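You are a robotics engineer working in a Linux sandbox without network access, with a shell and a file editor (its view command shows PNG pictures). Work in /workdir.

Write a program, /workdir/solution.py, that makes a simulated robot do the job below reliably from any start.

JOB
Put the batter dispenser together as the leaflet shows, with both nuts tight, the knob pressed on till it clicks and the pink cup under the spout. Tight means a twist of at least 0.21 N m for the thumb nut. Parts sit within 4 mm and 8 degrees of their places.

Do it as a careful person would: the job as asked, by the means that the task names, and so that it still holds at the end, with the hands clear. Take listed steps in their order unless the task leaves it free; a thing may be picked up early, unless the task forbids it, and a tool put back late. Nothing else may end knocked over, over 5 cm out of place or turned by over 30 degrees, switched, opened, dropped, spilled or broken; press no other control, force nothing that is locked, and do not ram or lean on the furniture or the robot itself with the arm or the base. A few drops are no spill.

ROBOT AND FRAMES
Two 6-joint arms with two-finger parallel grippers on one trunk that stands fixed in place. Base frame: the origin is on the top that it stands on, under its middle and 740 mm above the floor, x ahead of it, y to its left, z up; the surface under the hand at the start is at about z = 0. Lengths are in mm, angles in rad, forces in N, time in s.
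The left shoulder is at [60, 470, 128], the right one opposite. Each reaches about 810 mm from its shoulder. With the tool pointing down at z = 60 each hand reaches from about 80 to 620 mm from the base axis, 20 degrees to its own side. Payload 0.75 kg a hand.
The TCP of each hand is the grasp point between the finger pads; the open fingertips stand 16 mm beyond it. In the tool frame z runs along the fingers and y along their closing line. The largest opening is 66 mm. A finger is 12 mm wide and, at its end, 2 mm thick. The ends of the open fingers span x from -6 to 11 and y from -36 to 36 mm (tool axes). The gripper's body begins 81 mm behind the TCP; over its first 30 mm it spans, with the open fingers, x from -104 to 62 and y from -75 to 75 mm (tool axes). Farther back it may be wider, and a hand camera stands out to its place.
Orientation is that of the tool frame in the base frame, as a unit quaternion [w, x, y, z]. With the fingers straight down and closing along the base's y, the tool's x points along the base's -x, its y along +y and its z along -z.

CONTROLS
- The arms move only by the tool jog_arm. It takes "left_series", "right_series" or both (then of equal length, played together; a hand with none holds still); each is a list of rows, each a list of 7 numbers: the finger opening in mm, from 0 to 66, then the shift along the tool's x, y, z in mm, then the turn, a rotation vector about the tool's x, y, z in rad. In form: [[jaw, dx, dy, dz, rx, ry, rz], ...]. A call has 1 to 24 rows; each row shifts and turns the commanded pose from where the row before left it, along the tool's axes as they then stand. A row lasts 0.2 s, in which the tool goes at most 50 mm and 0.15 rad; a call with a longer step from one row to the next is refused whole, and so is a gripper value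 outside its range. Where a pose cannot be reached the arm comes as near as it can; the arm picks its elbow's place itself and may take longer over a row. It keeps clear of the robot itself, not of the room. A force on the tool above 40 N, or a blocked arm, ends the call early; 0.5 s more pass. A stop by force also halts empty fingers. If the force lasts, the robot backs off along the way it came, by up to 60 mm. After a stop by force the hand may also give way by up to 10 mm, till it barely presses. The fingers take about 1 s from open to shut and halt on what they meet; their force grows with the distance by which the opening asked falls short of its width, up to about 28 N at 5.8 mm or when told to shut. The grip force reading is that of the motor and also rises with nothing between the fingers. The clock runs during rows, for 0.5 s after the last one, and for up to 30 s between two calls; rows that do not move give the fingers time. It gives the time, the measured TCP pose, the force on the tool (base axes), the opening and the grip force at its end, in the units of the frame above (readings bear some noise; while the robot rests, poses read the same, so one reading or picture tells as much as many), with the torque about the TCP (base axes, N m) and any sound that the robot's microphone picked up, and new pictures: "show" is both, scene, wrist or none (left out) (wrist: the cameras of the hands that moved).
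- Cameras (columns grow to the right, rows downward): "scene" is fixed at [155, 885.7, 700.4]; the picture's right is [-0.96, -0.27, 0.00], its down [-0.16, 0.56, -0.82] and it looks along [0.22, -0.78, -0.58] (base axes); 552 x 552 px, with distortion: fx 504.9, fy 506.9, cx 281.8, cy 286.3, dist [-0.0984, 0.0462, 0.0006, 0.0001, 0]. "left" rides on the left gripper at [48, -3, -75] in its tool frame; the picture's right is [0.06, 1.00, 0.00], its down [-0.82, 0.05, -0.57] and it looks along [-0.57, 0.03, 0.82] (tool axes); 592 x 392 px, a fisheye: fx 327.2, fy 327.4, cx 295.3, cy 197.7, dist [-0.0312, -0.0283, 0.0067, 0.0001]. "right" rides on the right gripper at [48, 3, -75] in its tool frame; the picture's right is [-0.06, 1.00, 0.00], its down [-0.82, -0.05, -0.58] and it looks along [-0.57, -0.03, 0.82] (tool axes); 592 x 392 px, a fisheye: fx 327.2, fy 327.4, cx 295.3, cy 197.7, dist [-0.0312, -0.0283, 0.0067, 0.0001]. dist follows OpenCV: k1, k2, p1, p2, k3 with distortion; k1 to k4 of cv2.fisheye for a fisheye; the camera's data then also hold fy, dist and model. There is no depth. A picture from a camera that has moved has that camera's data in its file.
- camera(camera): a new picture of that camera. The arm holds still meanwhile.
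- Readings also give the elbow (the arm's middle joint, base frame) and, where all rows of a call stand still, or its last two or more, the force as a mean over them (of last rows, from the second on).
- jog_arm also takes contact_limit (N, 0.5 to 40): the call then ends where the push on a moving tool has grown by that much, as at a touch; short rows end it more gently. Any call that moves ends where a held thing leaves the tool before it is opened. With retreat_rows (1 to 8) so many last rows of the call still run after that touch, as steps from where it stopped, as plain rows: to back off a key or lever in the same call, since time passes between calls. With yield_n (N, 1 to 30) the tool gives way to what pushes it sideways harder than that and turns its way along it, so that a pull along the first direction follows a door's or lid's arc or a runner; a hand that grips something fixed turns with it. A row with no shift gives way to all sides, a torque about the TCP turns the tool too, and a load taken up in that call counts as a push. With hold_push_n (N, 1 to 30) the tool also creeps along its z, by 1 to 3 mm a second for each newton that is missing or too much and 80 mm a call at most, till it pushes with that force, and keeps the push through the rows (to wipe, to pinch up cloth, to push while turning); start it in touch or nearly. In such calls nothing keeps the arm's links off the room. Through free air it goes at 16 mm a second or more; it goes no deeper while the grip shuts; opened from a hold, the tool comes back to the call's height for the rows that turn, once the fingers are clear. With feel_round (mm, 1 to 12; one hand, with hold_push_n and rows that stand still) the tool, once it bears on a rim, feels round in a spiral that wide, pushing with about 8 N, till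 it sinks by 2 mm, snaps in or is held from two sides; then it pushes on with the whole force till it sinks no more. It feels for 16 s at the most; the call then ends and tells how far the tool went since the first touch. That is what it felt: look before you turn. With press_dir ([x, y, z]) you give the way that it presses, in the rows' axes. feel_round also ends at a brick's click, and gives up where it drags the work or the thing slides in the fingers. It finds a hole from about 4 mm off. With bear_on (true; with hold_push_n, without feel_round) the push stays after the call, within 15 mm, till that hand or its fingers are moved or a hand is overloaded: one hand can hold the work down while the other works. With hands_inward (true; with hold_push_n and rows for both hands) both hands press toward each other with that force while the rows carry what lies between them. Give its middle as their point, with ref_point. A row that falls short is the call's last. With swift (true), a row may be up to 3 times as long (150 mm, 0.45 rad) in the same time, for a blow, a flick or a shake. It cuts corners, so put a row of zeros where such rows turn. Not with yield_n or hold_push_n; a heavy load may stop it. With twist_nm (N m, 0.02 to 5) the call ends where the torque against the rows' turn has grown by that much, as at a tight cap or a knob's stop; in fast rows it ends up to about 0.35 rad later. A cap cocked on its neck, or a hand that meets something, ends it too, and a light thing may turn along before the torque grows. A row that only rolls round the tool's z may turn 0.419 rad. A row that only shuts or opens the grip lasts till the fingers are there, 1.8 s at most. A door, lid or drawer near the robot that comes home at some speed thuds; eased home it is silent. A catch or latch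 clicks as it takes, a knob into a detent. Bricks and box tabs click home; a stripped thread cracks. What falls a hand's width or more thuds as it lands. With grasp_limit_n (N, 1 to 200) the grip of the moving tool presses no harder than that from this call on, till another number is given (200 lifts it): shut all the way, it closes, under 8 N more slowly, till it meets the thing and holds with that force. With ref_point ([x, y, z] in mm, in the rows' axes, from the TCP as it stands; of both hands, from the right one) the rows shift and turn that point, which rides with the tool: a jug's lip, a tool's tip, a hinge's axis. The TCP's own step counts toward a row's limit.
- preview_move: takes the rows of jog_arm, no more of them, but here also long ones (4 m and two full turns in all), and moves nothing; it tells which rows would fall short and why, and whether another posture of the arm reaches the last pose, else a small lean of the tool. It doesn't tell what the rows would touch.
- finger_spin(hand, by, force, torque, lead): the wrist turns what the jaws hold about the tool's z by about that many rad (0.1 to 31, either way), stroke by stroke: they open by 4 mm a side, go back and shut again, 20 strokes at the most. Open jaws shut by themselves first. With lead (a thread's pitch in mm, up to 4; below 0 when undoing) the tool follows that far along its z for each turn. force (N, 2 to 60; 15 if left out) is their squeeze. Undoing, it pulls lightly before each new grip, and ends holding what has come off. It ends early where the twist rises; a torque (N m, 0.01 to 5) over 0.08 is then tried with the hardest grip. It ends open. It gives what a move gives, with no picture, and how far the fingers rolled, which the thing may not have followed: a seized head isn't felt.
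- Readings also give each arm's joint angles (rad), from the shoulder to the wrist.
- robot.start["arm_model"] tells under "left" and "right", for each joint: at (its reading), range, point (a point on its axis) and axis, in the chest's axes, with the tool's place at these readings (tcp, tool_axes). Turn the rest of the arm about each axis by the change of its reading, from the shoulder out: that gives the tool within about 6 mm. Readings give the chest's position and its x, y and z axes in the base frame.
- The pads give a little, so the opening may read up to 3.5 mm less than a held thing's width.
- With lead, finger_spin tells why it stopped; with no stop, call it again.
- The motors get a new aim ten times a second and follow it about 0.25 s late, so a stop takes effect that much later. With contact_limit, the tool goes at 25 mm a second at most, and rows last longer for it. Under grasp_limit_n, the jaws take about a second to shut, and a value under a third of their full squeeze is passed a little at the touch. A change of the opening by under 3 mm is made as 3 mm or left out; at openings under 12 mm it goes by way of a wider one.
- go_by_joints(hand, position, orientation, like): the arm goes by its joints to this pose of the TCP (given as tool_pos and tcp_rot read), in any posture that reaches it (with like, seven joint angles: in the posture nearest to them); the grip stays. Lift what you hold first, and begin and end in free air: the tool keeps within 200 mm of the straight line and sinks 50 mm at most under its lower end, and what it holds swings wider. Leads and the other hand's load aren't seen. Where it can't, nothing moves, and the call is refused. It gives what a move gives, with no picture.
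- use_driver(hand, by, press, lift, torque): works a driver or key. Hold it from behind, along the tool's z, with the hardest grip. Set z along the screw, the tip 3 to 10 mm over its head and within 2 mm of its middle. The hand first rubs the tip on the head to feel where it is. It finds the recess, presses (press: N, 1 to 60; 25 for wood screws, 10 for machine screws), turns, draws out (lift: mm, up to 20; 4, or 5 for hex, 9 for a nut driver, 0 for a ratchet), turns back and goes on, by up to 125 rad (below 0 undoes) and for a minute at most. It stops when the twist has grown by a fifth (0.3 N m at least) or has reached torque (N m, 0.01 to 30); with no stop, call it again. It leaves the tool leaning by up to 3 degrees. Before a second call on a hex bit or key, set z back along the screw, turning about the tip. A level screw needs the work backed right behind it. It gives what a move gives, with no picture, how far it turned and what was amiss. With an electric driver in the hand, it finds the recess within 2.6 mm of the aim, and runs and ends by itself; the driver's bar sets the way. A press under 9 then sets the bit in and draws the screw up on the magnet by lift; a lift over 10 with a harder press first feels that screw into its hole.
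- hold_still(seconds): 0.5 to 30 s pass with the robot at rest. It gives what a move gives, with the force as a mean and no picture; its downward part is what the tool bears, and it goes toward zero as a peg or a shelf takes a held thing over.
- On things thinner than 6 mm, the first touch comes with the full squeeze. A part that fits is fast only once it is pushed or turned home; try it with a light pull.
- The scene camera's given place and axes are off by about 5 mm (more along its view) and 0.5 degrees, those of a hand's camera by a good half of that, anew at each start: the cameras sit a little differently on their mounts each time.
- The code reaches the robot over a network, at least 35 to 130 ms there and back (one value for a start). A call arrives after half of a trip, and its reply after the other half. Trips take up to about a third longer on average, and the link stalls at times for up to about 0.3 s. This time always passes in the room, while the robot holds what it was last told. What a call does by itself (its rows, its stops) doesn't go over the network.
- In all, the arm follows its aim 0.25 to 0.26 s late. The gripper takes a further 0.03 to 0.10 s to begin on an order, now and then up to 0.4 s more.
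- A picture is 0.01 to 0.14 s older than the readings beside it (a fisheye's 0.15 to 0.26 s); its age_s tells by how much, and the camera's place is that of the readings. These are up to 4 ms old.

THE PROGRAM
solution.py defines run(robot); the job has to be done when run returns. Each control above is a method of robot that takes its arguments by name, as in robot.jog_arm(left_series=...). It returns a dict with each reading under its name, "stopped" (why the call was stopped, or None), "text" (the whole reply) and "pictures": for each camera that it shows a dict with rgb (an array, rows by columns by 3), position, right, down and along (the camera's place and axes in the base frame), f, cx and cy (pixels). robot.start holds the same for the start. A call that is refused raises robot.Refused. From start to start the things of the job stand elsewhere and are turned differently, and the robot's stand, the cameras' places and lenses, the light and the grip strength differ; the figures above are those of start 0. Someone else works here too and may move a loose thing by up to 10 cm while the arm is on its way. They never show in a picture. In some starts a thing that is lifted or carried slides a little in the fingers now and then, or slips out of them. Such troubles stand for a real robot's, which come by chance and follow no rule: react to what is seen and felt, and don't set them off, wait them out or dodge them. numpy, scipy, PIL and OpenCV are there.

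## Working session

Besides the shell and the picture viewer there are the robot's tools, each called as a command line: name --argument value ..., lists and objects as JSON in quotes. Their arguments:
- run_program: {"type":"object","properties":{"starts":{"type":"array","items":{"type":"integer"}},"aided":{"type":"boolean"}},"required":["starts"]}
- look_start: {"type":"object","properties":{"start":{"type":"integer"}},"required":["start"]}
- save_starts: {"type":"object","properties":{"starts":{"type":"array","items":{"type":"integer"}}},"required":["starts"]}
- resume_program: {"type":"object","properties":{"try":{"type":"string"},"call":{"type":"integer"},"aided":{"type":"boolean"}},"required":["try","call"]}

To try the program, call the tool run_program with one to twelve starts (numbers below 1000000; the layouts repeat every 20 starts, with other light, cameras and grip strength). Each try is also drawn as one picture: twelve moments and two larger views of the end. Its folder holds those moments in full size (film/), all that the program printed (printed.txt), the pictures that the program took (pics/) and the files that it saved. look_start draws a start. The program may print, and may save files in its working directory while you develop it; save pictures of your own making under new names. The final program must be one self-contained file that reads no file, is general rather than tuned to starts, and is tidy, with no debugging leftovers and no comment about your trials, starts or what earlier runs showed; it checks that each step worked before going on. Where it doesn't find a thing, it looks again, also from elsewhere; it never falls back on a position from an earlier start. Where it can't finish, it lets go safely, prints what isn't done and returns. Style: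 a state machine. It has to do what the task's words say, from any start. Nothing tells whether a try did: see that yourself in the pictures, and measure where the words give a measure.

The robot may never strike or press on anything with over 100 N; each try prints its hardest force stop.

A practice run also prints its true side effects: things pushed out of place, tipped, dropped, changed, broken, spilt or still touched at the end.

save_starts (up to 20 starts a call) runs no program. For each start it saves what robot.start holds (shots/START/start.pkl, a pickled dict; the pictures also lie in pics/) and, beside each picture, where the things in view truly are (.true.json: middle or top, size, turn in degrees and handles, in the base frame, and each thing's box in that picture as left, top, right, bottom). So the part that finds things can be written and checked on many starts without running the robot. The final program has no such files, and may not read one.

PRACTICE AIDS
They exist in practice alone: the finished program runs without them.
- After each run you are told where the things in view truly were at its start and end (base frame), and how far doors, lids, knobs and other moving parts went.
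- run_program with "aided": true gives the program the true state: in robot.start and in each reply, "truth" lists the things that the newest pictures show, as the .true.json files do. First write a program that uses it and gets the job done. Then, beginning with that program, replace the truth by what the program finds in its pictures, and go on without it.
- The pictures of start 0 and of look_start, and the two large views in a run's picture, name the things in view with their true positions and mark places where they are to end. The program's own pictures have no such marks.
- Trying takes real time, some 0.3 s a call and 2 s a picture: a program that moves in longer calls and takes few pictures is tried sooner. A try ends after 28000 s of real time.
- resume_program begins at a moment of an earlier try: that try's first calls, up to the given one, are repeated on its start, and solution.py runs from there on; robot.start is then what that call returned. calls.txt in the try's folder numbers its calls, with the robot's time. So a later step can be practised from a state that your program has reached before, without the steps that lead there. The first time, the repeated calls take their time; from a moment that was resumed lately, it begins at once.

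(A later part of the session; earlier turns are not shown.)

run_program --starts '[2003,2004,2005,2006,2007,2010,2014,2015]'

```text
start 2003: the program ran to its end; ended at 1696 s after 944 calls; force stops 0; side effects: none; picture: runs/060_start2003/film.png
truly, at the start (base frame, mm): dispenser stand middle [381.0, 67.0, 103.0], turned -18.0 degrees; small pink cup middle [392.0, -125.0, 27.0], turned 101.0 degrees; funnel yoke middle [351.0, 313.0, 28.0], turned 0.0 degrees; batter funnel middle [508.0, -285.0, 80.0], turned -105.0 degrees; valve rod middle [466.0, -157.0, 105.0], turned -90.0 degrees; valve spring middle [325.0, -186.0, 26.0], turned -38.0 degrees; funnel lid middle [239.0, -280.0, 27.0], turned -175.0 degrees; thumb nut middle [196.0, 218.0, 14.0], turned 70.0 degrees; thumb nut middle [345.0, 202.0, 21.0], turned 46.0 degrees; valve knob middle [468.0, 203.0, 25.0], turned -109.0 degrees; dispenser board middle [366.0, 28.0, 20.0], turned -90.0 degrees; dispenser leaflet middle [645.0, 324.0, 133.0], turned -89.0 degrees
truly, at the end (base frame, mm): dispenser stand middle [306.0, 19.0, 103.0], turned 74.0 degrees; small pink cup middle [306.0, 19.0, 53.0], turned 115.0 degrees; funnel yoke middle [306.0, 19.0, 176.0], turned -106.0 degrees; batter funnel middle [306.0, 20.0, 151.0], turned -70.0 degrees; valve rod middle [307.0, 20.0, 177.0], turned -75.0 degrees; funnel lid middle [307.0, 20.0, 226.0], turned 91.0 degrees; thumb nut middle [332.0, 111.0, 188.0], turned 157.0 degrees; thumb nut middle [281.0, -72.0, 188.0], turned -51.0 degrees; valve knob middle [308.0, 20.0, 273.0], turned -139.0 degrees; steamer cloth middle [472.0, -535.0, 27.0], its own corners [[395.0, -482.0, 3.0], [361.0, -587.0, 2.0], [506.0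, -607.0, 0.0], [500.0, -397.0, 47.0]], 25% lying open; dispenser leaflet middle [645.0, 324.0, 133.0], turned -89.0 degrees
Trouble in pick: the nut is not where it was
Trouble in pick: the nut is not where it was
Trouble in insert: the rod does not go on
The dispenser is put together.

start 2004: the program ran to its end; ended at 1740 s after 999 calls; force stops 0; side effects: none; picture: runs/060_start2004/film.png
truly, at the start (base frame, mm): dispenser stand middle [458.0, 41.0, 103.0], turned -92.0 degrees; small pink cup middle [333.0, -25.0, 27.0], turned -166.0 degrees; funnel yoke middle [350.0, 313.0, 28.0], turned 0.0 degrees; batter funnel middle [465.0, -296.0, 80.0], turned -17.0 degrees; valve rod middle [464.0, -158.0, 105.0], turned -90.0 degrees; valve spring middle [361.0, -211.0, 26.0], turned 32.0 degrees; funnel lid middle [198.0, -172.0, 26.0], turned -10.0 degrees; thumb nut middle [210.0, 215.0, 21.0], turned -122.0 degrees; thumb nut middle [375.0, 212.0, 21.0], turned -105.0 degrees; valve knob middle [318.0, 128.0, 25.0], turned 10.0 degrees; dispenser board middle [365.0, 27.0, 20.0], turned -90.0 degrees; dispenser leaflet middle [638.0, 328.0, 133.0], turned -90.0 degrees
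truly, at the end (base frame, mm): dispenser stand middle [351.0, 17.0, 103.0], turned -77.0 degrees; small pink cup middle [351.0, 17.0, 53.0], turned -172.0 degrees; funnel yoke middle [351.0, 17.0, 176.0], turned -78.0 degrees; batter funnel middle [352.0, 17.0, 151.0], turned 15.0 degrees; valve rod middle [353.0, 17.0, 177.0], turned -63.0 degrees; funnel lid middle [353.0, 17.0, 226.0], turned 22.0 degrees; thumb nut middle [372.0, -75.0, 188.0], turned 0.0 degrees; thumb nut middle [331.0, 110.0, 188.0], turned -147.0 degrees; valve knob middle [354.0, 16.0, 273.0], turned 83.0 degrees; steamer cloth middle [472.0, -535.0, 27.0], its own corners [[395.0, -482.0, 3.0], [361.0, -587.0, 2.0], [506.0, -607.0, 0.0], [500.0, -397.0, 47.0]], 25% lying open; dispenser leaflet middle [638.0, 328.0, 133.0], turned -90.0 degrees
Trouble in ready_stand: a move was stopped: stopped in row 7 (right hand): the held thing left the tool; the commanded pose is now the measured one
Trouble in pick: a move was stopped: stopped in row 7 (left hand): the held thing left the tool; the commanded pose is now the measured one
Trouble in pick: the funnel has slipped
The dispenser is put together.

start 2005: the program ran to its end; ended at 1449 s after 795 calls; force stops 0; side effects: none; picture: runs/060_start2005/film.png
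truly, at the start (base frame, mm): dispenser stand middle [281.0, -22.0, 103.0], turned -90.0 degrees; small pink cup middle [125.0, -137.0, 22.0], turned 85.0 degrees; funnel yoke middle [301.0, 263.0, 28.0], turned 0.0 degrees; batter funnel middle [312.0, -357.0, 80.0], turned -180.0 degrees; valve rod middle [416.0, -207.0, 105.0], turned -90.0 degrees; valve spring middle [376.0, -137.0, 26.0], turned 73.0 degrees; funnel lid middle [150.0, -262.0, 26.0], turned 22.0 degrees; thumb nut middle [144.0, 69.0, 11.0], turned 102.0 degrees; thumb nut middle [413.0, 28.0, 21.0], turned -93.0 degrees; valve knob middle [456.0, 83.0, 25.0], turned 18.0 degrees; dispenser board middle [316.0, -22.0, 20.0], turned -90.0 degrees; steamer cloth middle [423.0, -585.0, 27.0], its own corners [[345.0, -532.0, 3.0], [312.0, -637.0, 2.0], [456.0, -656.0, 0.0], [450.0, -447.0, 47.0]], 25% lying open; dispenser leaflet middle [599.0, 275.0, 133.0], turned -90.0 degrees
truly, at the end (base frame, mm): dispenser stand middle [285.0, -19.0, 103.0], turned -88.0 degrees; small pink cup middle [286.0, -19.0, 53.0], turned -111.0 degrees; funnel yoke middle [285.0, -20.0, 176.0], turned -88.0 degrees; batter funnel middle [286.0, -19.0, 151.0], turned -117.0 degrees; valve rod middle [286.0, -20.0, 177.0], turned -66.0 degrees; funnel lid middle [286.0, -20.0, 226.0], turned -126.0 degrees; thumb nut middle [288.0, -114.0, 188.0], turned 60.0 degrees; thumb nut middle [283.0, 76.0, 188.0], turned -162.0 degrees; valve knob middle [287.0, -21.0, 273.0], turned 4.0 degrees; steamer cloth middle [423.0, -585.0, 27.0], its own corners [[345.0, -532.0, 3.0], [312.0, -637.0, 2.0], [456.0, -656.0, 0.0], [450.0, -447.0, 47.0]], 25% lying open; dispenser leaflet middle [599.0, 275.0, 133.0], turned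 -90.0 degrees
Trouble in regrip: the nut is not seen on its stud
Trouble in insert: the funnel has slipped
The dispenser is put together.

start 2006: the program ran to its end; ended at 1737 s after 989 calls; force stops 0; side effects: none; picture: runs/060_start2006/film.png
truly, at the start (base frame, mm): dispenser stand middle [319.0, 50.0, 103.0], turned 12.0 degrees; small pink cup middle [303.0, -168.0, 27.0], turned 78.0 degrees; funnel yoke middle [351.0, 313.0, 28.0], turned 0.0 degrees; batter funnel middle [431.0, -323.0, 80.0], turned 96.0 degrees; valve rod middle [466.0, -157.0, 105.0], turned -90.0 degrees; valve spring middle [232.0, -98.0, 26.0], turned 164.0 degrees; funnel lid middle [220.0, -314.0, 27.0], turned 121.0 degrees; thumb nut middle [164.0, 225.0, 9.0], turned 115.0 degrees; thumb nut middle [435.0, 213.0, 21.0], turned 11.0 degrees; valve knob middle [509.0, 201.0, 25.0], turned 94.0 degrees; dispenser board middle [366.0, 28.0, 20.0], turned -90.0 degrees; dispenser leaflet middle [638.0, 328.0, 133.0], turned -90.0 degrees
truly, at the end (base frame, mm): dispenser stand middle [360.0, 17.0, 103.0], turned 89.0 degrees; small pink cup middle [359.0, 17.0, 53.0], turned 91.0 degrees; funnel yoke middle [361.0, 17.0, 176.0], turned -91.0 degrees; batter funnel middle [361.0, 17.0, 151.0], turned 124.0 degrees; valve rod middle [360.0, 16.0, 177.0], turned 82.0 degrees; funnel lid middle [361.0, 16.0, 226.0], turned -103.0 degrees; thumb nut middle [358.0, -78.0, 188.0], turned 65.0 degrees; thumb nut middle [362.0, 112.0, 188.0], turned -46.0 degrees; valve knob middle [359.0, 16.0, 273.0], turned 62.0 degrees; steamer cloth middle [473.0, -535.0, 27.0], its own corners [[395.0, -482.0, 3.0], [362.0, -587.0, 2.0], [506.0,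 -606.0, 0.0], [500.0, -397.0, 47.0]], 25% lying open; dispenser leaflet middle [638.0, 328.0, 133.0], turned -90.0 degrees
Trouble in regrip: the nut is not seen on its stud
Trouble in insert: the rod does not go on
The dispenser is put together.

start 2007: the program ran to its end; ended at 1613 s after 887 calls; force stops 0; side effects: none; picture: runs/060_start2007/film.png
truly, at the start (base frame, mm): dispenser stand middle [240.0, 15.0, 97.0], turned 10.0 degrees; small pink cup middle [478.0, -55.0, 27.0], turned 84.0 degrees; funnel yoke middle [351.0, 313.0, 28.0], turned 0.0 degrees; batter funnel middle [369.0, -257.0, 80.0], turned -160.0 degrees; valve rod middle [466.0, -157.0, 105.0], turned -90.0 degrees; valve spring middle [229.0, -162.0, 26.0], turned -19.0 degrees; funnel lid middle [219.0, -272.0, 27.0], turned -123.0 degrees; thumb nut middle [208.0, 206.0, 21.0], turned 63.0 degrees; thumb nut middle [448.0, 88.0, 21.0], turned -99.0 degrees; valve knob middle [589.0, 80.0, 13.0], turned 121.0 degrees; dispenser board middle [366.0, 28.0, 20.0], turned -90.0 degrees; dispenser leaflet middle [647.0, 343.0, 133.0], turned -91.0 degrees
truly, at the end (base frame, mm): dispenser stand middle [302.0, 16.0, 103.0], turned 83.0 degrees; small pink cup middle [303.0, 15.0, 53.0], turned 122.0 degrees; funnel yoke middle [302.0, 15.0, 176.0], turned -97.0 degrees; batter funnel middle [302.0, 16.0, 151.0], turned -128.0 degrees; valve rod middle [303.0, 16.0, 177.0], turned -60.0 degrees; funnel lid middle [303.0, 17.0, 226.0], turned 127.0 degrees; thumb nut middle [290.0, -78.0, 188.0], turned -84.0 degrees; thumb nut middle [314.0, 110.0, 188.0], turned -128.0 degrees; valve knob middle [303.0, 17.0, 273.0], turned -38.0 degrees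; steamer cloth middle [473.0, -535.0, 27.0], its own corners [[395.0, -482.0, 3.0], [362.0, -587.0, 2.0], [506.0, -606.0, 0.0], [500.0, -397.0, 47.0]], 25% lying open; dispenser leaflet middle [647.0, 343.0, 133.0], turned -91.0 degrees
Trouble in next_step: the knob is not in sight
The dispenser is put together.

start 2010: the program ran to its end; ended at 1633 s after 894 calls; force stops 0; side effects: none; picture: runs/060_start2010/film.png
truly, at the start (base frame, mm): dispenser stand middle [241.0, 48.0, 103.0], turned -96.0 degrees; small pink cup middle [406.0, -175.0, 27.0], turned 171.0 degrees; funnel yoke middle [351.0, 313.0, 28.0], turned 0.0 degrees; batter funnel middle [589.0, 5.0, 36.0], turned -98.0 degrees; valve rod middle [466.0, -157.0, 105.0], turned -90.0 degrees; valve spring middle [346.0, 50.0, 26.0], turned -52.0 degrees; funnel lid middle [473.0, -318.0, 27.0], turned -75.0 degrees; thumb nut middle [197.0, 216.0, 14.0], turned 69.0 degrees; thumb nut middle [404.0, 126.0, 21.0], turned 124.0 degrees; valve knob middle [459.0, 196.0, 25.0], turned -115.0 degrees; dispenser board middle [366.0, 28.0, 20.0], turned -90.0 degrees; dispenser leaflet middle [642.0, 323.0, 133.0], turned -90.0 degrees
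truly, at the end (base frame, mm): dispenser stand middle [281.0, 18.0, 103.0], turned -86.0 degrees; small pink cup middle [280.0, 18.0, 53.0], turned 160.0 degrees; funnel yoke middle [281.0, 18.0, 176.0], turned -86.0 degrees; batter funnel middle [281.0, 19.0, 151.0], turned -78.0 degrees; valve rod middle [282.0, 19.0, 177.0], turned -66.0 degrees; funnel lid middle [282.0, 19.0, 226.0], turned -26.0 degrees; thumb nut middle [287.0, -76.0, 188.0], turned 175.0 degrees; thumb nut middle [275.0, 113.0, 188.0], turned 89.0 degrees; valve knob middle [283.0, 20.0, 273.0], turned -140.0 degrees; steamer cloth middle [473.0, -535.0, 27.0], its own corners [[395.0, -482.0, 3.0], [362.0, -587.0, 2.0], [506.0, -606.0, 0.0], [500.0, -397.0, 47.0]], 25% lying open; dispenser leaflet middle [642.0, 323.0, 133.0], turned -90.0 degrees
The dispenser is put together.

start 2014: the program ran to its end; ended at 1292 s after 747 calls; force stops 0; side effects: none; picture: runs/060_start2014/film.png
truly, at the start (base frame, mm): dispenser stand middle [281.0, -22.0, 103.0], turned -90.0 degrees; small pink cup middle [408.0, -90.0, 27.0], turned -168.0 degrees; funnel yoke middle [301.0, 263.0, 28.0], turned 0.0 degrees; batter funnel middle [450.0, -338.0, 80.0], turned -39.0 degrees; valve rod middle [416.0, -207.0, 105.0], turned -90.0 degrees; valve spring middle [411.0, 16.0, 26.0], turned 103.0 degrees; funnel lid middle [229.0, -250.0, 27.0], turned 28.0 degrees; thumb nut middle [119.0, 159.0, 9.0], turned 144.0 degrees; thumb nut middle [396.0, 153.0, 21.0], turned 5.0 degrees; valve knob middle [349.0, 146.0, 25.0], turned -170.0 degrees; dispenser board middle [316.0, -22.0, 20.0], turned -90.0 degrees; dispenser leaflet middle [594.0, 285.0, 133.0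], turned -89.0 degrees
truly, at the end (base frame, mm): dispenser stand middle [281.0, -22.0, 103.0], turned -90.0 degrees; small pink cup middle [281.0, -21.0, 53.0], turned -151.0 degrees; funnel yoke middle [281.0, -22.0, 176.0], turned -90.0 degrees; batter funnel middle [281.0, -21.0, 151.0], turned 7.0 degrees; valve rod middle [282.0, -21.0, 177.0], turned -68.0 degrees; funnel lid middle [282.0, -22.0, 226.0], turned -78.0 degrees; thumb nut middle [281.0, -117.0, 188.0], turned 104.0 degrees; thumb nut middle [281.0, 73.0, 188.0], turned -48.0 degrees; valve knob middle [282.0, -22.0, 273.0], turned 160.0 degrees; steamer cloth middle [423.0, -585.0, 27.0], its own corners [[345.0, -532.0, 3.0], [312.0, -637.0, 2.0], [456.0, -656.0, 0.0], [450.0, -447.0, 47.0]], 25% lying open; dispenser leaflet middle [594.0, 285.0, 133.0], turned -89.0 degrees
The dispenser is put together.

start 2015: the program ran to its end; ended at 1542 s after 855 calls; force stops 0; side effects: none; picture: runs/060_start2015/film.png
truly, at the start (base frame, mm): dispenser stand middle [223.0, -9.0, 103.0], turned 134.0 degrees; small pink cup middle [246.0, -208.0, 27.0], turned 59.0 degrees; funnel yoke middle [301.0, 263.0, 28.0], turned 0.0 degrees; batter funnel middle [354.0, -384.0, 80.0], turned -177.0 degrees; valve rod middle [416.0, -207.0, 105.0], turned -90.0 degrees; valve spring middle [394.0, -105.0, 26.0], turned 43.0 degrees; funnel lid middle [228.0, -340.0, 27.0], turned 8.0 degrees; thumb nut middle [118.0, 199.0, 9.0], turned 12.0 degrees; thumb nut middle [352.0, 172.0, 21.0], turned -169.0 degrees; valve knob middle [386.0, 102.0, 25.0], turned 93.0 degrees; dispenser board middle [316.0, -22.0, 20.0], turned -90.0 degrees; dispenser leaflet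 middle [588.0, 278.0, 133.0], turned -90.0 degrees
truly, at the end (base frame, mm): dispenser stand middle [237.0, -7.0, 103.0], turned 92.0 degrees; small pink cup middle [238.0, -6.0, 53.0], turned 61.0 degrees; funnel yoke middle [237.0, -8.0, 176.0], turned -88.0 degrees; batter funnel middle [237.0, -7.0, 151.0], turned -124.0 degrees; valve rod middle [237.0, -7.0, 177.0], turned -65.0 degrees; funnel lid middle [238.0, -8.0, 226.0], turned -110.0 degrees; thumb nut middle [241.0, -102.0, 188.0], turned -56.0 degrees; thumb nut middle [233.0, 88.0, 188.0], turned 140.0 degrees; valve knob middle [238.0, -8.0, 273.0], turned 66.0 degrees; steamer cloth middle [422.0, -585.0, 27.0], its own corners [[345.0, -532.0, 3.0], [311.0, -637.0, 2.0], [456.0, -657.0, 0.0], [450.0, -447.0, 47.0]], 25% lying open; dispenser leaflet middle [588.0, 278.0, 133.0], turned -90.0 degrees
Trouble in pick: the nut is not where it was
The dispenser is put together.
```

View /workdir/runs/060_start2004/film.png

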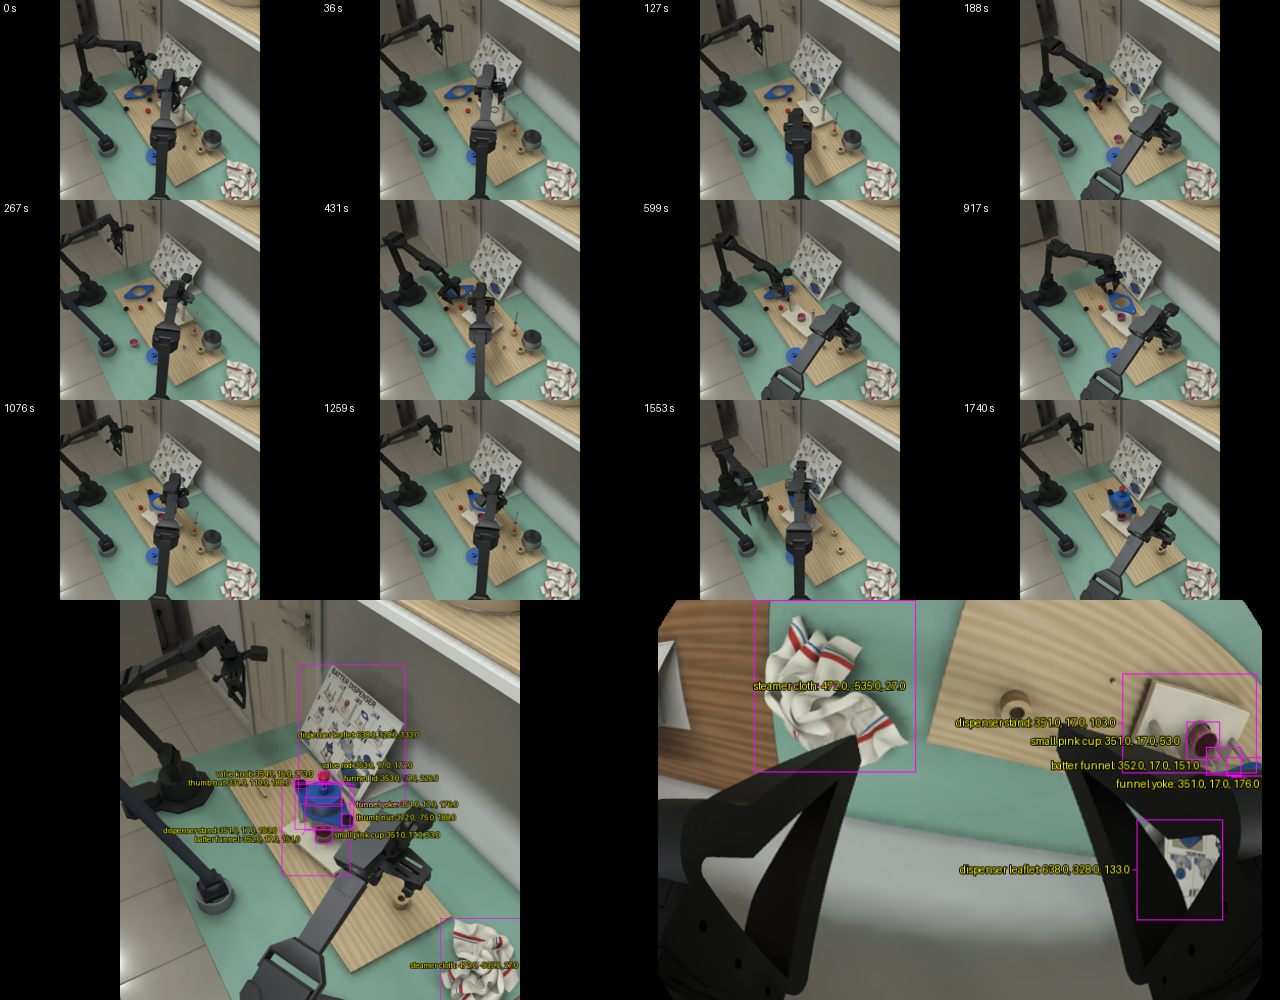

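```bash
cd /workdir; ls runs/060_start2004 runs/060_start2004/film; head -12 runs/060_start2004/calls.txt | cut -c1-300; grep -n -i -E "left the tool|heard|snap|thud" runs/060_start2004/calls.txt | cut -c1-250 | head; cat runs/060_start2004/printed.txt
```

```text
runs/060_start2004:
calls.txt
film
film.png
pics
printed.txt
solution.py

runs/060_start2004/film:
00_0s.png
01_36s.png
02_127s.png
03_188s.png
04_267s.png
05_431s.png
06_599s.png
07_917s.png
08_1076s.png
09_1259s.png
10_1553s.png
11_1740s.png
1 2.6 s jog_arm
2 6.0 s jog_arm
3 9.2 s jog_arm
4 9.2 s camera
5 12.2 s jog_arm
6 12.2 s camera
7 14.7 s jog_arm
8 14.8 s camera
9 18.4 s jog_arm
10 18.4 s camera
11 21.4 s jog_arm
12 21.5 s camera
Trouble in ready_stand: a move was stopped: stopped in row 7 (right hand): the held thing left the tool; the commanded pose is now the measured one
Trouble in pick: a move was stopped: stopped in row 7 (left hand): the held thing left the tool; the commanded pose is now the measured one
Trouble in pick: the funnel has slipped
The dispenser is put together.
```

```bash
cd /workdir; cat src/10_geometry.py src/20_shapes.py src/40_arm.py
```

```text
"""Puts the batter dispenser together: cup, yoke, nuts, funnel, rod, spring, lid, knob.

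All parts are found and followed by fitting their outlines to the pictures. The same
fit calibrates both arms, so poses below are true poses: 4 x 4 matrices, in mm.
"""
import collections
import functools
import itertools

import cv2
import numpy as np
from scipy.ndimage import gaussian_filter
from scipy.sparse import csr_matrix
from scipy.sparse.csgraph import shortest_path
from scipy.spatial import ConvexHull, cKDTree
from scipy.spatial.transform import Rotation

X, Y, Z = np.eye(3)
DEG = np.pi / 180


# ------------------------------------------------------------------------- geometry

def norm(v):
    return np.linalg.norm(v, axis=-1)


def unit(v):
    v = np.asarray(v, float)
    return v / (norm(v)[..., None] + 1e-12)


def skew(v):
    return np.array([[0, -v[2], v[1]], [v[2], 0, -v[0]], [-v[1], v[0], 0]])


def turn(vector):
    angle = norm(vector)
    k = skew(unit(vector))
    return np.eye(3) + np.sin(angle) * k + (1 - np.cos(angle)) * k @ k


def turn_of(rotation):
    return Rotation.from_matrix(rotation).as_rotvec()


def angle_between(a, b):
    return np.arctan2(norm(np.cross(a, b)), np.dot(a, b))


def lean(frame):
    return angle_between(frame[:3, 2], Z)


def swing(a, b):
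    """The shortest rotation that takes direction a to direction b."""
    axis = np.cross(a, b)
    if norm(axis) < 1e-9:
        axis = np.cross(a, [0.3, 0.8, 0.52])
    return turn(unit(axis) * angle_between(a, b))


def pose(position=(0, 0, 0), rotation=np.eye(3)):
    out = np.eye(4)
    out[:3, :3], out[:3, 3] = rotation, position
    return out


def inverse(p):
    return pose(-p[:3, 3] @ p[:3, :3], p[:3, :3].T)


def place(p, points):
    """Points of the frame p, in its parent frame."""
    return np.asarray(points, float) @ p[:3, :3].T + p[:3, 3]


def local(p, points):
    """Points of the parent frame, in the frame p."""
    return (np.asarray(points, float) - p[:3, 3]) @ p[:3, :3]


def shifted(p, by):
    return pose(p[:3, 3] + by, p[:3, :3])


def turned(p, rotation, about):
    return pose(about + rotation @ (p[:3, 3] - about), rotation @ p[:3, :3])


def nudged(p, step):
    """The pose after a shift and a turn, both given in its own axes."""
    return p @ pose(step[:3], turn(step[3:]))


def twists(p):
    """Maps a small nudge of the pose p to a motion about the origin of its parent frame."""
    out = np.zeros((6, 6))
    out[:3, :3] = out[3:, 3:] = p[:3, :3]
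    out[:3, 3:] = skew(p[:3, 3]) @ p[:3, :3]
    return out


def blend(a, b, share):
    return nudged(a, share * np.r_[local(a, b[:3, 3]), turn_of(a[:3, :3].T @ b[:3, :3])])


def facing(yaw, pitch=0.0):
    """Tool axes: fingers down, then raised by pitch toward the heading yaw."""
    return turn(Z * yaw) @ turn(-Y * pitch) @ np.diag([-1.0, 1.0, -1.0])


def wrap(angle):
    return (angle + np.pi) % (2 * np.pi) - np.pi


# --------------------------------------------------------------------------- shapes
# A solid gives its outline as seen from an eye (points and tangents), tells which
# points it hides from that eye, and gives points on its skin for collision checks.

def arc(centre, radius, step, start=0.0, end=2 * np.pi):
    count = max(int(radius * (end - start) / step), int(1 + 1.5 * (end - start)))
    angle = start + (np.arange(count) + 0.5) * (end - start) / count
    out = np.c_[np.cos(angle), np.sin(angle), 0 * angle]
    return np.array(centre) + radius * out, np.c_[-out[:, 1], out[:, 0], 0 * angle], out


def line(a, b, step):
    a, b = np.array(a, float), np.array(b, float)
    count = int(norm(b - a) / step + 0.7)
    share = (np.arange(count) + 0.5) / max(count, 1)
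    return a + share[:, None] * (b - a), np.tile(unit(b - a), (count, 1))


def joined(pieces):
    pieces = [(np.zeros((0, 3)), np.zeros((0, 3)))] + [piece[:2] for piece in pieces]
    return tuple(np.vstack(column) for column in zip(*pieces))


class Lathe:
    """Solid of revolution; the profile (radius, height) has the material on its left. Its soft corners show no crease."""

    def __init__(self, profile, at=(0, 0, 0), soft=()):
        self.profile, self.at, self.soft = np.array(profile, float), np.array(at, float), soft
        along = unit(np.diff(self.profile, axis=0))
        self.normals = np.c_[along[:, 1], -along[:, 0]]

    def outline(self, eye, step):
        eye, pieces = eye - self.at, []
        for i, (radius, height) in enumerate(self.profile[:-1]):
            before, after = self.normals[i - 1], self.normals[i]
            if radius > 0:
                points, tangents, out = arc((0, 0, height), radius, step)
                sight = unit(eye - points)
                a, b = [(sight * out).sum(1) * n[0] + sight[:, 2] * n[1] for n in (before, after)]
                convex = before[0] * after[1] > before[1] * after[0]
                crease = (np.minimum(a, b) > 0.05) & (before @ after < 0.8) & (i not in self.soft)
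                keep = crease | (convex & (np.minimum(a, b) <= 0.05) & (np.maximum(a, b) > 0))
                pieces.append((points[keep], tangents[keep]))
            if after[0] > 0.05:
                cosine = (radius - after[1] / after[0] * (eye[2] - height)) / (norm(eye[:2]) + 1e-9)
                for side in (-1, 1) if abs(cosine) < 1 else ():
                    angle = np.arctan2(eye[1], eye[0]) + side * np.arccos(cosine)
                    ends = [(r * np.cos(angle), r * np.sin(angle), h) for r, h in self.profile[i:i + 2]]
                    pieces.append(line(*ends, step))
        points, tangents = joined(pieces)
        return points + self.at, tangents

    def hides(self, points, eye):
        hit = np.zeros(len(points), bool)
        way, far, points = unit(eye - points), norm(eye - points)[:, None], points - self.at
        first, span = self.profile[:-1] - 0.08 * self.normals, np.diff(self.profile, axis=0)
        nr, nz = self.normals.T
        k, m = (first * self.normals).sum(1) - nz * points[:, 2:], -nz * way[:, 2:]
        a = nr ** 2 * (way[:, :2] ** 2).sum(1)[:, None] - m * m + 1e-12
        b = nr ** 2 * (points[:, :2] * way[:, :2]).sum(1)[:, None] - k * m
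        c = nr ** 2 * (points[:, :2] ** 2).sum(1)[:, None] - k * k
        for sign in (-1, 1):
            t = (-b + sign * np.sqrt(np.maximum(b * b - a * c, 0))) / a
            r = np.hypot(points[:, :1] + t * way[:, :1], points[:, 1:2] + t * way[:, 1:2]) - first[:, 0]
            h = points[:, 2:] + t * way[:, 2:] - first[:, 1]
            share = (r * span[:, 0] + h * span[:, 1]) / (span ** 2).sum(1)
            hit |= ((t > 0.4) & (t < far) & (share >= 0) & (share <= 1) & (abs(r * nr + h * nz) < 0.05)).any(1)
        return hit

    def skin(self, step):
        rings = [a + (b - a) * share for a, b in zip(self.profile, self.profile[1:])
                 for share in np.arange(0, 1, 1 / np.ceil(norm(b - a) / step))]
        return np.vstack([arc((0, 0, height), radius, step)[0] for radius, height in rings]) + self.at


class Slab:
    """Box with rounded edges."""

    def __init__(self, half, at, radius=0.1):
        self.half, self.at, self.radius = np.array(half, float), np.array(at, float), radius

    def outline(self, eye, step):
        pieces, core = [], self.half - self.radius
        for i, signs in itertools.product(range(3), ([0, 1, 1], [0, -1, 1], [0, 1, -1], [0, -1, -1])):
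            axis, signs = np.eye(3)[i], np.roll(signs, i)
            middle = self.at + core * signs
            sight = (eye - middle) * (1 - axis)
            for side in (-1, 1):
                out = unit(unit(sight) * self.radius / norm(sight) + side * np.cross(axis, unit(sight)))
                if (out * signs >= 0).all():
                    edge = middle + self.radius * out
                    pieces.append(line(edge - axis * core[i], edge + axis * core[i], 1.5 * step))
        return joined(pieces)

    def hides(self, points, eye):
        way, half = eye - points + 1e-9, self.half - 0.35 * self.radius - 0.1
        a, b = (self.at - half - points) / way, (self.at + half - points) / way
        return np.maximum(np.minimum(a, b).max(1), 0) < np.minimum(np.maximum(a, b).min(1), 1)

    def skin(self, step):
        axes = [np.linspace(-h, h, int(2 * h / step) + 2) for h in self.half]
        grid = np.stack(np.meshgrid(*axes), -1).reshape(-1, 3)
        return grid[(abs(grid) > self.half - 1e-6).any(1)] + self.at


class Lozenge:
    """Flat plate stretched round a big circle and two small ones, each with a hole."""

    def __init__(self, big, small, span, hole, eyelet, thickness):
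        self.big, self.small, self.span, self.hole, self.eyelet = big, small, span, hole, eyelet
        self.thickness, self.flank = thickness, np.arccos((big - small) / span)

    def rims(self, step):
        a, pieces = self.flank, []
        out = np.array([np.cos(a), np.sin(a), 0])
        for side in (-1, 1):
            for mirror in ([side, 1, 1], [side, -1, 1]):
                points, tangents = line(self.big * out * mirror, (self.small * out + self.span * X) * mirror, step)
                pieces.append((points, tangents, np.tile(out * mirror, (len(points), 1))))
            half = np.pi * (side < 0)
            pieces.append(arc((side * self.span, 0, 0), self.small, step, half - a, half + a))
            pieces.append(arc((0, 0, 0), self.big, step, half + a, half + np.pi - a))
        for x, radius in ((0, self.hole), (self.span, self.eyelet), (-self.span, self.eyelet)):
            points, tangents, out = arc((x, 0, 0), radius, step)
            pieces.append((points, tangents, -out))
        return [np.vstack(column) for column in zip(*pieces)]

    def outline(self, eye, step):
        points, tangents, out = self.rims(step)
        wall = ((eye - points) * out).sum(1) > 0
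        faces = ((self.thickness, wall | (eye[2] > self.thickness)), (0, wall | (eye[2] < 0)))
        return joined([(points[keep] + height * Z, tangents[keep]) for height, keep in faces])

    def covers(self, x, y):
        x, y = abs(x), abs(y)
        share = np.clip((x - y / np.tan(self.flank)) / self.span, 0, 1)
        within = np.hypot(x - share * self.span, y) < self.big + (self.small - self.big) * share - 0.2
        return within & (np.hypot(x, y) > self.hole + 0.2) & (np.hypot(x - self.span, y) > self.eyelet + 0.2)

    def hides(self, points, eye):
        way = eye - points + 1e-9
        t = (np.linspace(0.05, self.thickness - 0.05, 3) - points[:, 2:]) / way[:, 2:]
        return (self.covers(points[:, :1] + t * way[:, :1], points[:, 1:2] + t * way[:, 1:2]) & (t > 0) & (t < 1)).any(1)

    def skin(self, step):
        grid = Slab((self.span + self.small, self.big, 0.1), (0, 0, 0)).skin(2 * step)
        flat = np.vstack([self.rims(step)[0], grid[self.covers(grid[:, 0], grid[:, 1]) & (grid[:, 2] > 0)]])
        return np.vstack([flat, flat + self.thickness * Z])


class Wire:
    """Round wire along a curve that is given by closely spaced points."""

    def __init__(self, curve, radius):
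        self.curve, self.radius, self.tangents = curve, radius, np.gradient(curve, axis=0)

    def outline(self, eye, step):
        some = slice(None, None, max(int(step / norm(self.tangents[0])), 1))
        points, tangents = self.curve[some], unit(self.tangents[some])
        out = self.radius * unit(np.cross(tangents, eye - points))
        return joined([(points + out, tangents), (points - out, tangents)])

    def hides(self, points, eye):
        apart, nearest = cKDTree(unit(self.curve - eye)).query(unit(points - eye))
        return apart * norm(self.curve[nearest] - eye) < 0.9 * self.radius


class Hull:
    """Convex solid round some corners; it hides and obstructs, but its outline is not looked for."""

    def __init__(self, corners):
        hull = ConvexHull(np.array(corners, float))
        self.corners = hull.points[hull.vertices]
        self.planes = np.unique(hull.equations.round(4), axis=0)
        self.middle = (self.corners.min(0) + self.corners.max(0)) / 2
        self.reach = norm(self.corners - self.middle).max()

    @classmethod
    def box(cls, xs, ys, zs):
        return cls(list(itertools.product(xs, ys, zs)))

    def outline(self, eye, step):
        return joined([])

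    def gap(self, points):
        return (points @ self.planes[:, :3].T + self.planes[:, 3]).max(-1)

    def hides(self, points, eye, margin=0.0):
        a = points @ self.planes[:, :3].T + self.planes[:, 3] - margin
        b = self.planes[:, :3] @ eye + self.planes[:, 3] - margin
        t = a / (a - b + 1e-9)
        return np.where(a > b, t, 0).max(1).clip(0) < np.where(a > b, 1, t).min(1).clip(None, 1)

    def skin(self, step):
        return np.vstack([self.corners] + [line(a, b, step)[0] for a, b in itertools.combinations(self.corners, 2)])


# ----------------------------------------------------------------------------- arms

UPPER_ARM, FOREARM, TOOL, STRETCHED = np.array([59.55, 0, 300.0]), 300.0, 200.0, 604.5
JOINT_RANGE = np.array([[-3.05, 3.05], [-1.81, 1.22], [0.04, 3.10], [-3.05, 3.05], [-1.83, 2.19], [-3.05, 3.05]])


class Arm:
    """Kinematics of one arm, with the corrections learnt for its joints, base and camera."""

    SPREAD = np.r_[[0.012, 0.012, 0.015, 0.03, 0.025, 0.025], [3.0] * 3, [0.008] * 3, [3.0] * 3, [0.006] * 3]
    UNREST = np.repeat([3e-4, 3e-4, 0.02, 5e-5, 0.07, 1e-4], 3)

    def __init__(self, side):
        self.side = side
        self.nominal_base = self.base = pose((60, 470 * side, 128.1))
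        along, right = unit([-0.5748, 0.0351 * side, 0.8175]), unit([0.0604 * side, 0.9982, 0])
        down = unit(np.cross(along, right))
        self.nominal_mount = self.mount = pose((47.9, -2.8 * side, -75.3), np.c_[np.cross(down, along), down, along])
        self.offsets = np.zeros(6)

    def absorb(self, step):
        self.offsets = self.offsets + step[:6]
        self.base, self.mount = nudged(self.base, step[6:12]), nudged(self.mount, step[12:])

    def links(self, joints, true=True):
        """Frames at the six joints and at the TCP, for one posture or a stack of them."""
        joints = np.asarray(joints, float) + (self.offsets if true else 0)
        frame, frames = self.base if true else self.nominal_base, []
        steps = (0 * Z, 0 * Z, UPPER_ARM, FOREARM * Z, 0 * Z, 0 * Z)
        for i, step in enumerate(steps):
            roll = i in (0, 3, 5)
            angle = joints[..., i] * (-self.side if roll else 1)
            a, b = (0, 1) if roll else (2, 0)
            link = np.tile(pose(step), angle.shape + (1, 1))
            link[..., a, a] = link[..., b, b] = np.cos(angle)
            link[..., b, a], link[..., a, b] = np.sin(angle), -np.sin(angle)
            frame = frame @ link
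            frames.append(frame)
        return frames + [frame @ pose(TOOL * Z)]

    def tool(self, joints, true=True):
        return self.links(joints, true)[6]

    def jacobian(self, joints, true=True):
        """Motion of the tool about the origin for each joint."""
        frames = self.links(joints, true)
        axes = [-self.side * frames[i][:3, 2] if i in (0, 3, 5) else frames[i][:3, 1] for i in range(6)]
        return np.array([np.r_[np.cross(frame[:3, 3], axis), axis] for frame, axis in zip(frames, axes)]).T

    def sensitivity(self, joints, camera):
        """Motion of the tool, or of its camera, for each correction."""
        lens = twists(self.tool(joints) @ self.mount) if camera else np.zeros((6, 6))
        return np.hstack([self.jacobian(joints), twists(self.base), lens])

    def postures(self, tool, true=True, margin=0.03):
        """The postures, elbow up, that put the tool there."""
        tool = inverse(self.base if true else self.nominal_base) @ tool
        wrist = tool[:3, 3] - TOOL * tool[:3, 2]
        upper, crank = norm(UPPER_ARM), np.arctan2(UPPER_ARM[0], UPPER_ARM[2])
        cosine = (wrist @ wrist - upper ** 2 - FOREARM ** 2) / (2 * upper * FOREARM)
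        if abs(cosine) > 1:
            return []
        heading, bend = np.arctan2(wrist[1], wrist[0]), np.arccos(cosine)
        stoop = np.arctan2(norm(wrist[:2]), wrist[2]) - np.arctan2(FOREARM * np.sin(bend), upper + FOREARM * cosine)
        rest = (turn(Z * heading) @ turn(Y * (stoop + bend))).T @ tool[:3, :3]
        roll, spin = np.arctan2(rest[1, 2], rest[0, 2]), np.arctan2(rest[2, 1], -rest[2, 0])
        pitch, sense, out = np.arccos(np.clip(rest[2, 2], -1, 1)), -self.side, []
        for flip in (0, 1):
            joints = np.array([sense * heading, stoop - crank, bend + crank, sense * roll + flip * np.pi,
                               pitch * (1 - 2 * flip), sense * spin + flip * np.pi])
            joints = wrap(joints - (self.offsets if true else 0))
            if (joints > JOINT_RANGE[:, 0] + margin).all() and (joints < JOINT_RANGE[:, 1] - margin).all():
                out.append(joints)
        return out

    def posture_near(self, tool, like, true=True, margin=0.03):
        return min(self.postures(tool, true, margin), key=lambda joints: abs(joints - like).sum(), default=None)

    def read_posture(self, angles, position, rotation, spread):
        """Merges the joint readings with a reading of the tool's pose, good to spread (mm, rad)."""
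        tool = self.tool(angles, False)
        slope = self.jacobian(angles, False)
        slope[:3] -= skew(tool[:3, 3]) @ slope[3:]
        weight = 1 / np.repeat(spread, 3)
        miss = np.r_[position - tool[:3, 3], turn_of(rotation @ tool[:3, :3].T)] * weight
        slope = slope * weight[:, None]
        return angles + np.linalg.solve(slope.T @ slope + np.eye(6) / 0.0005 ** 2, slope.T @ miss)
```

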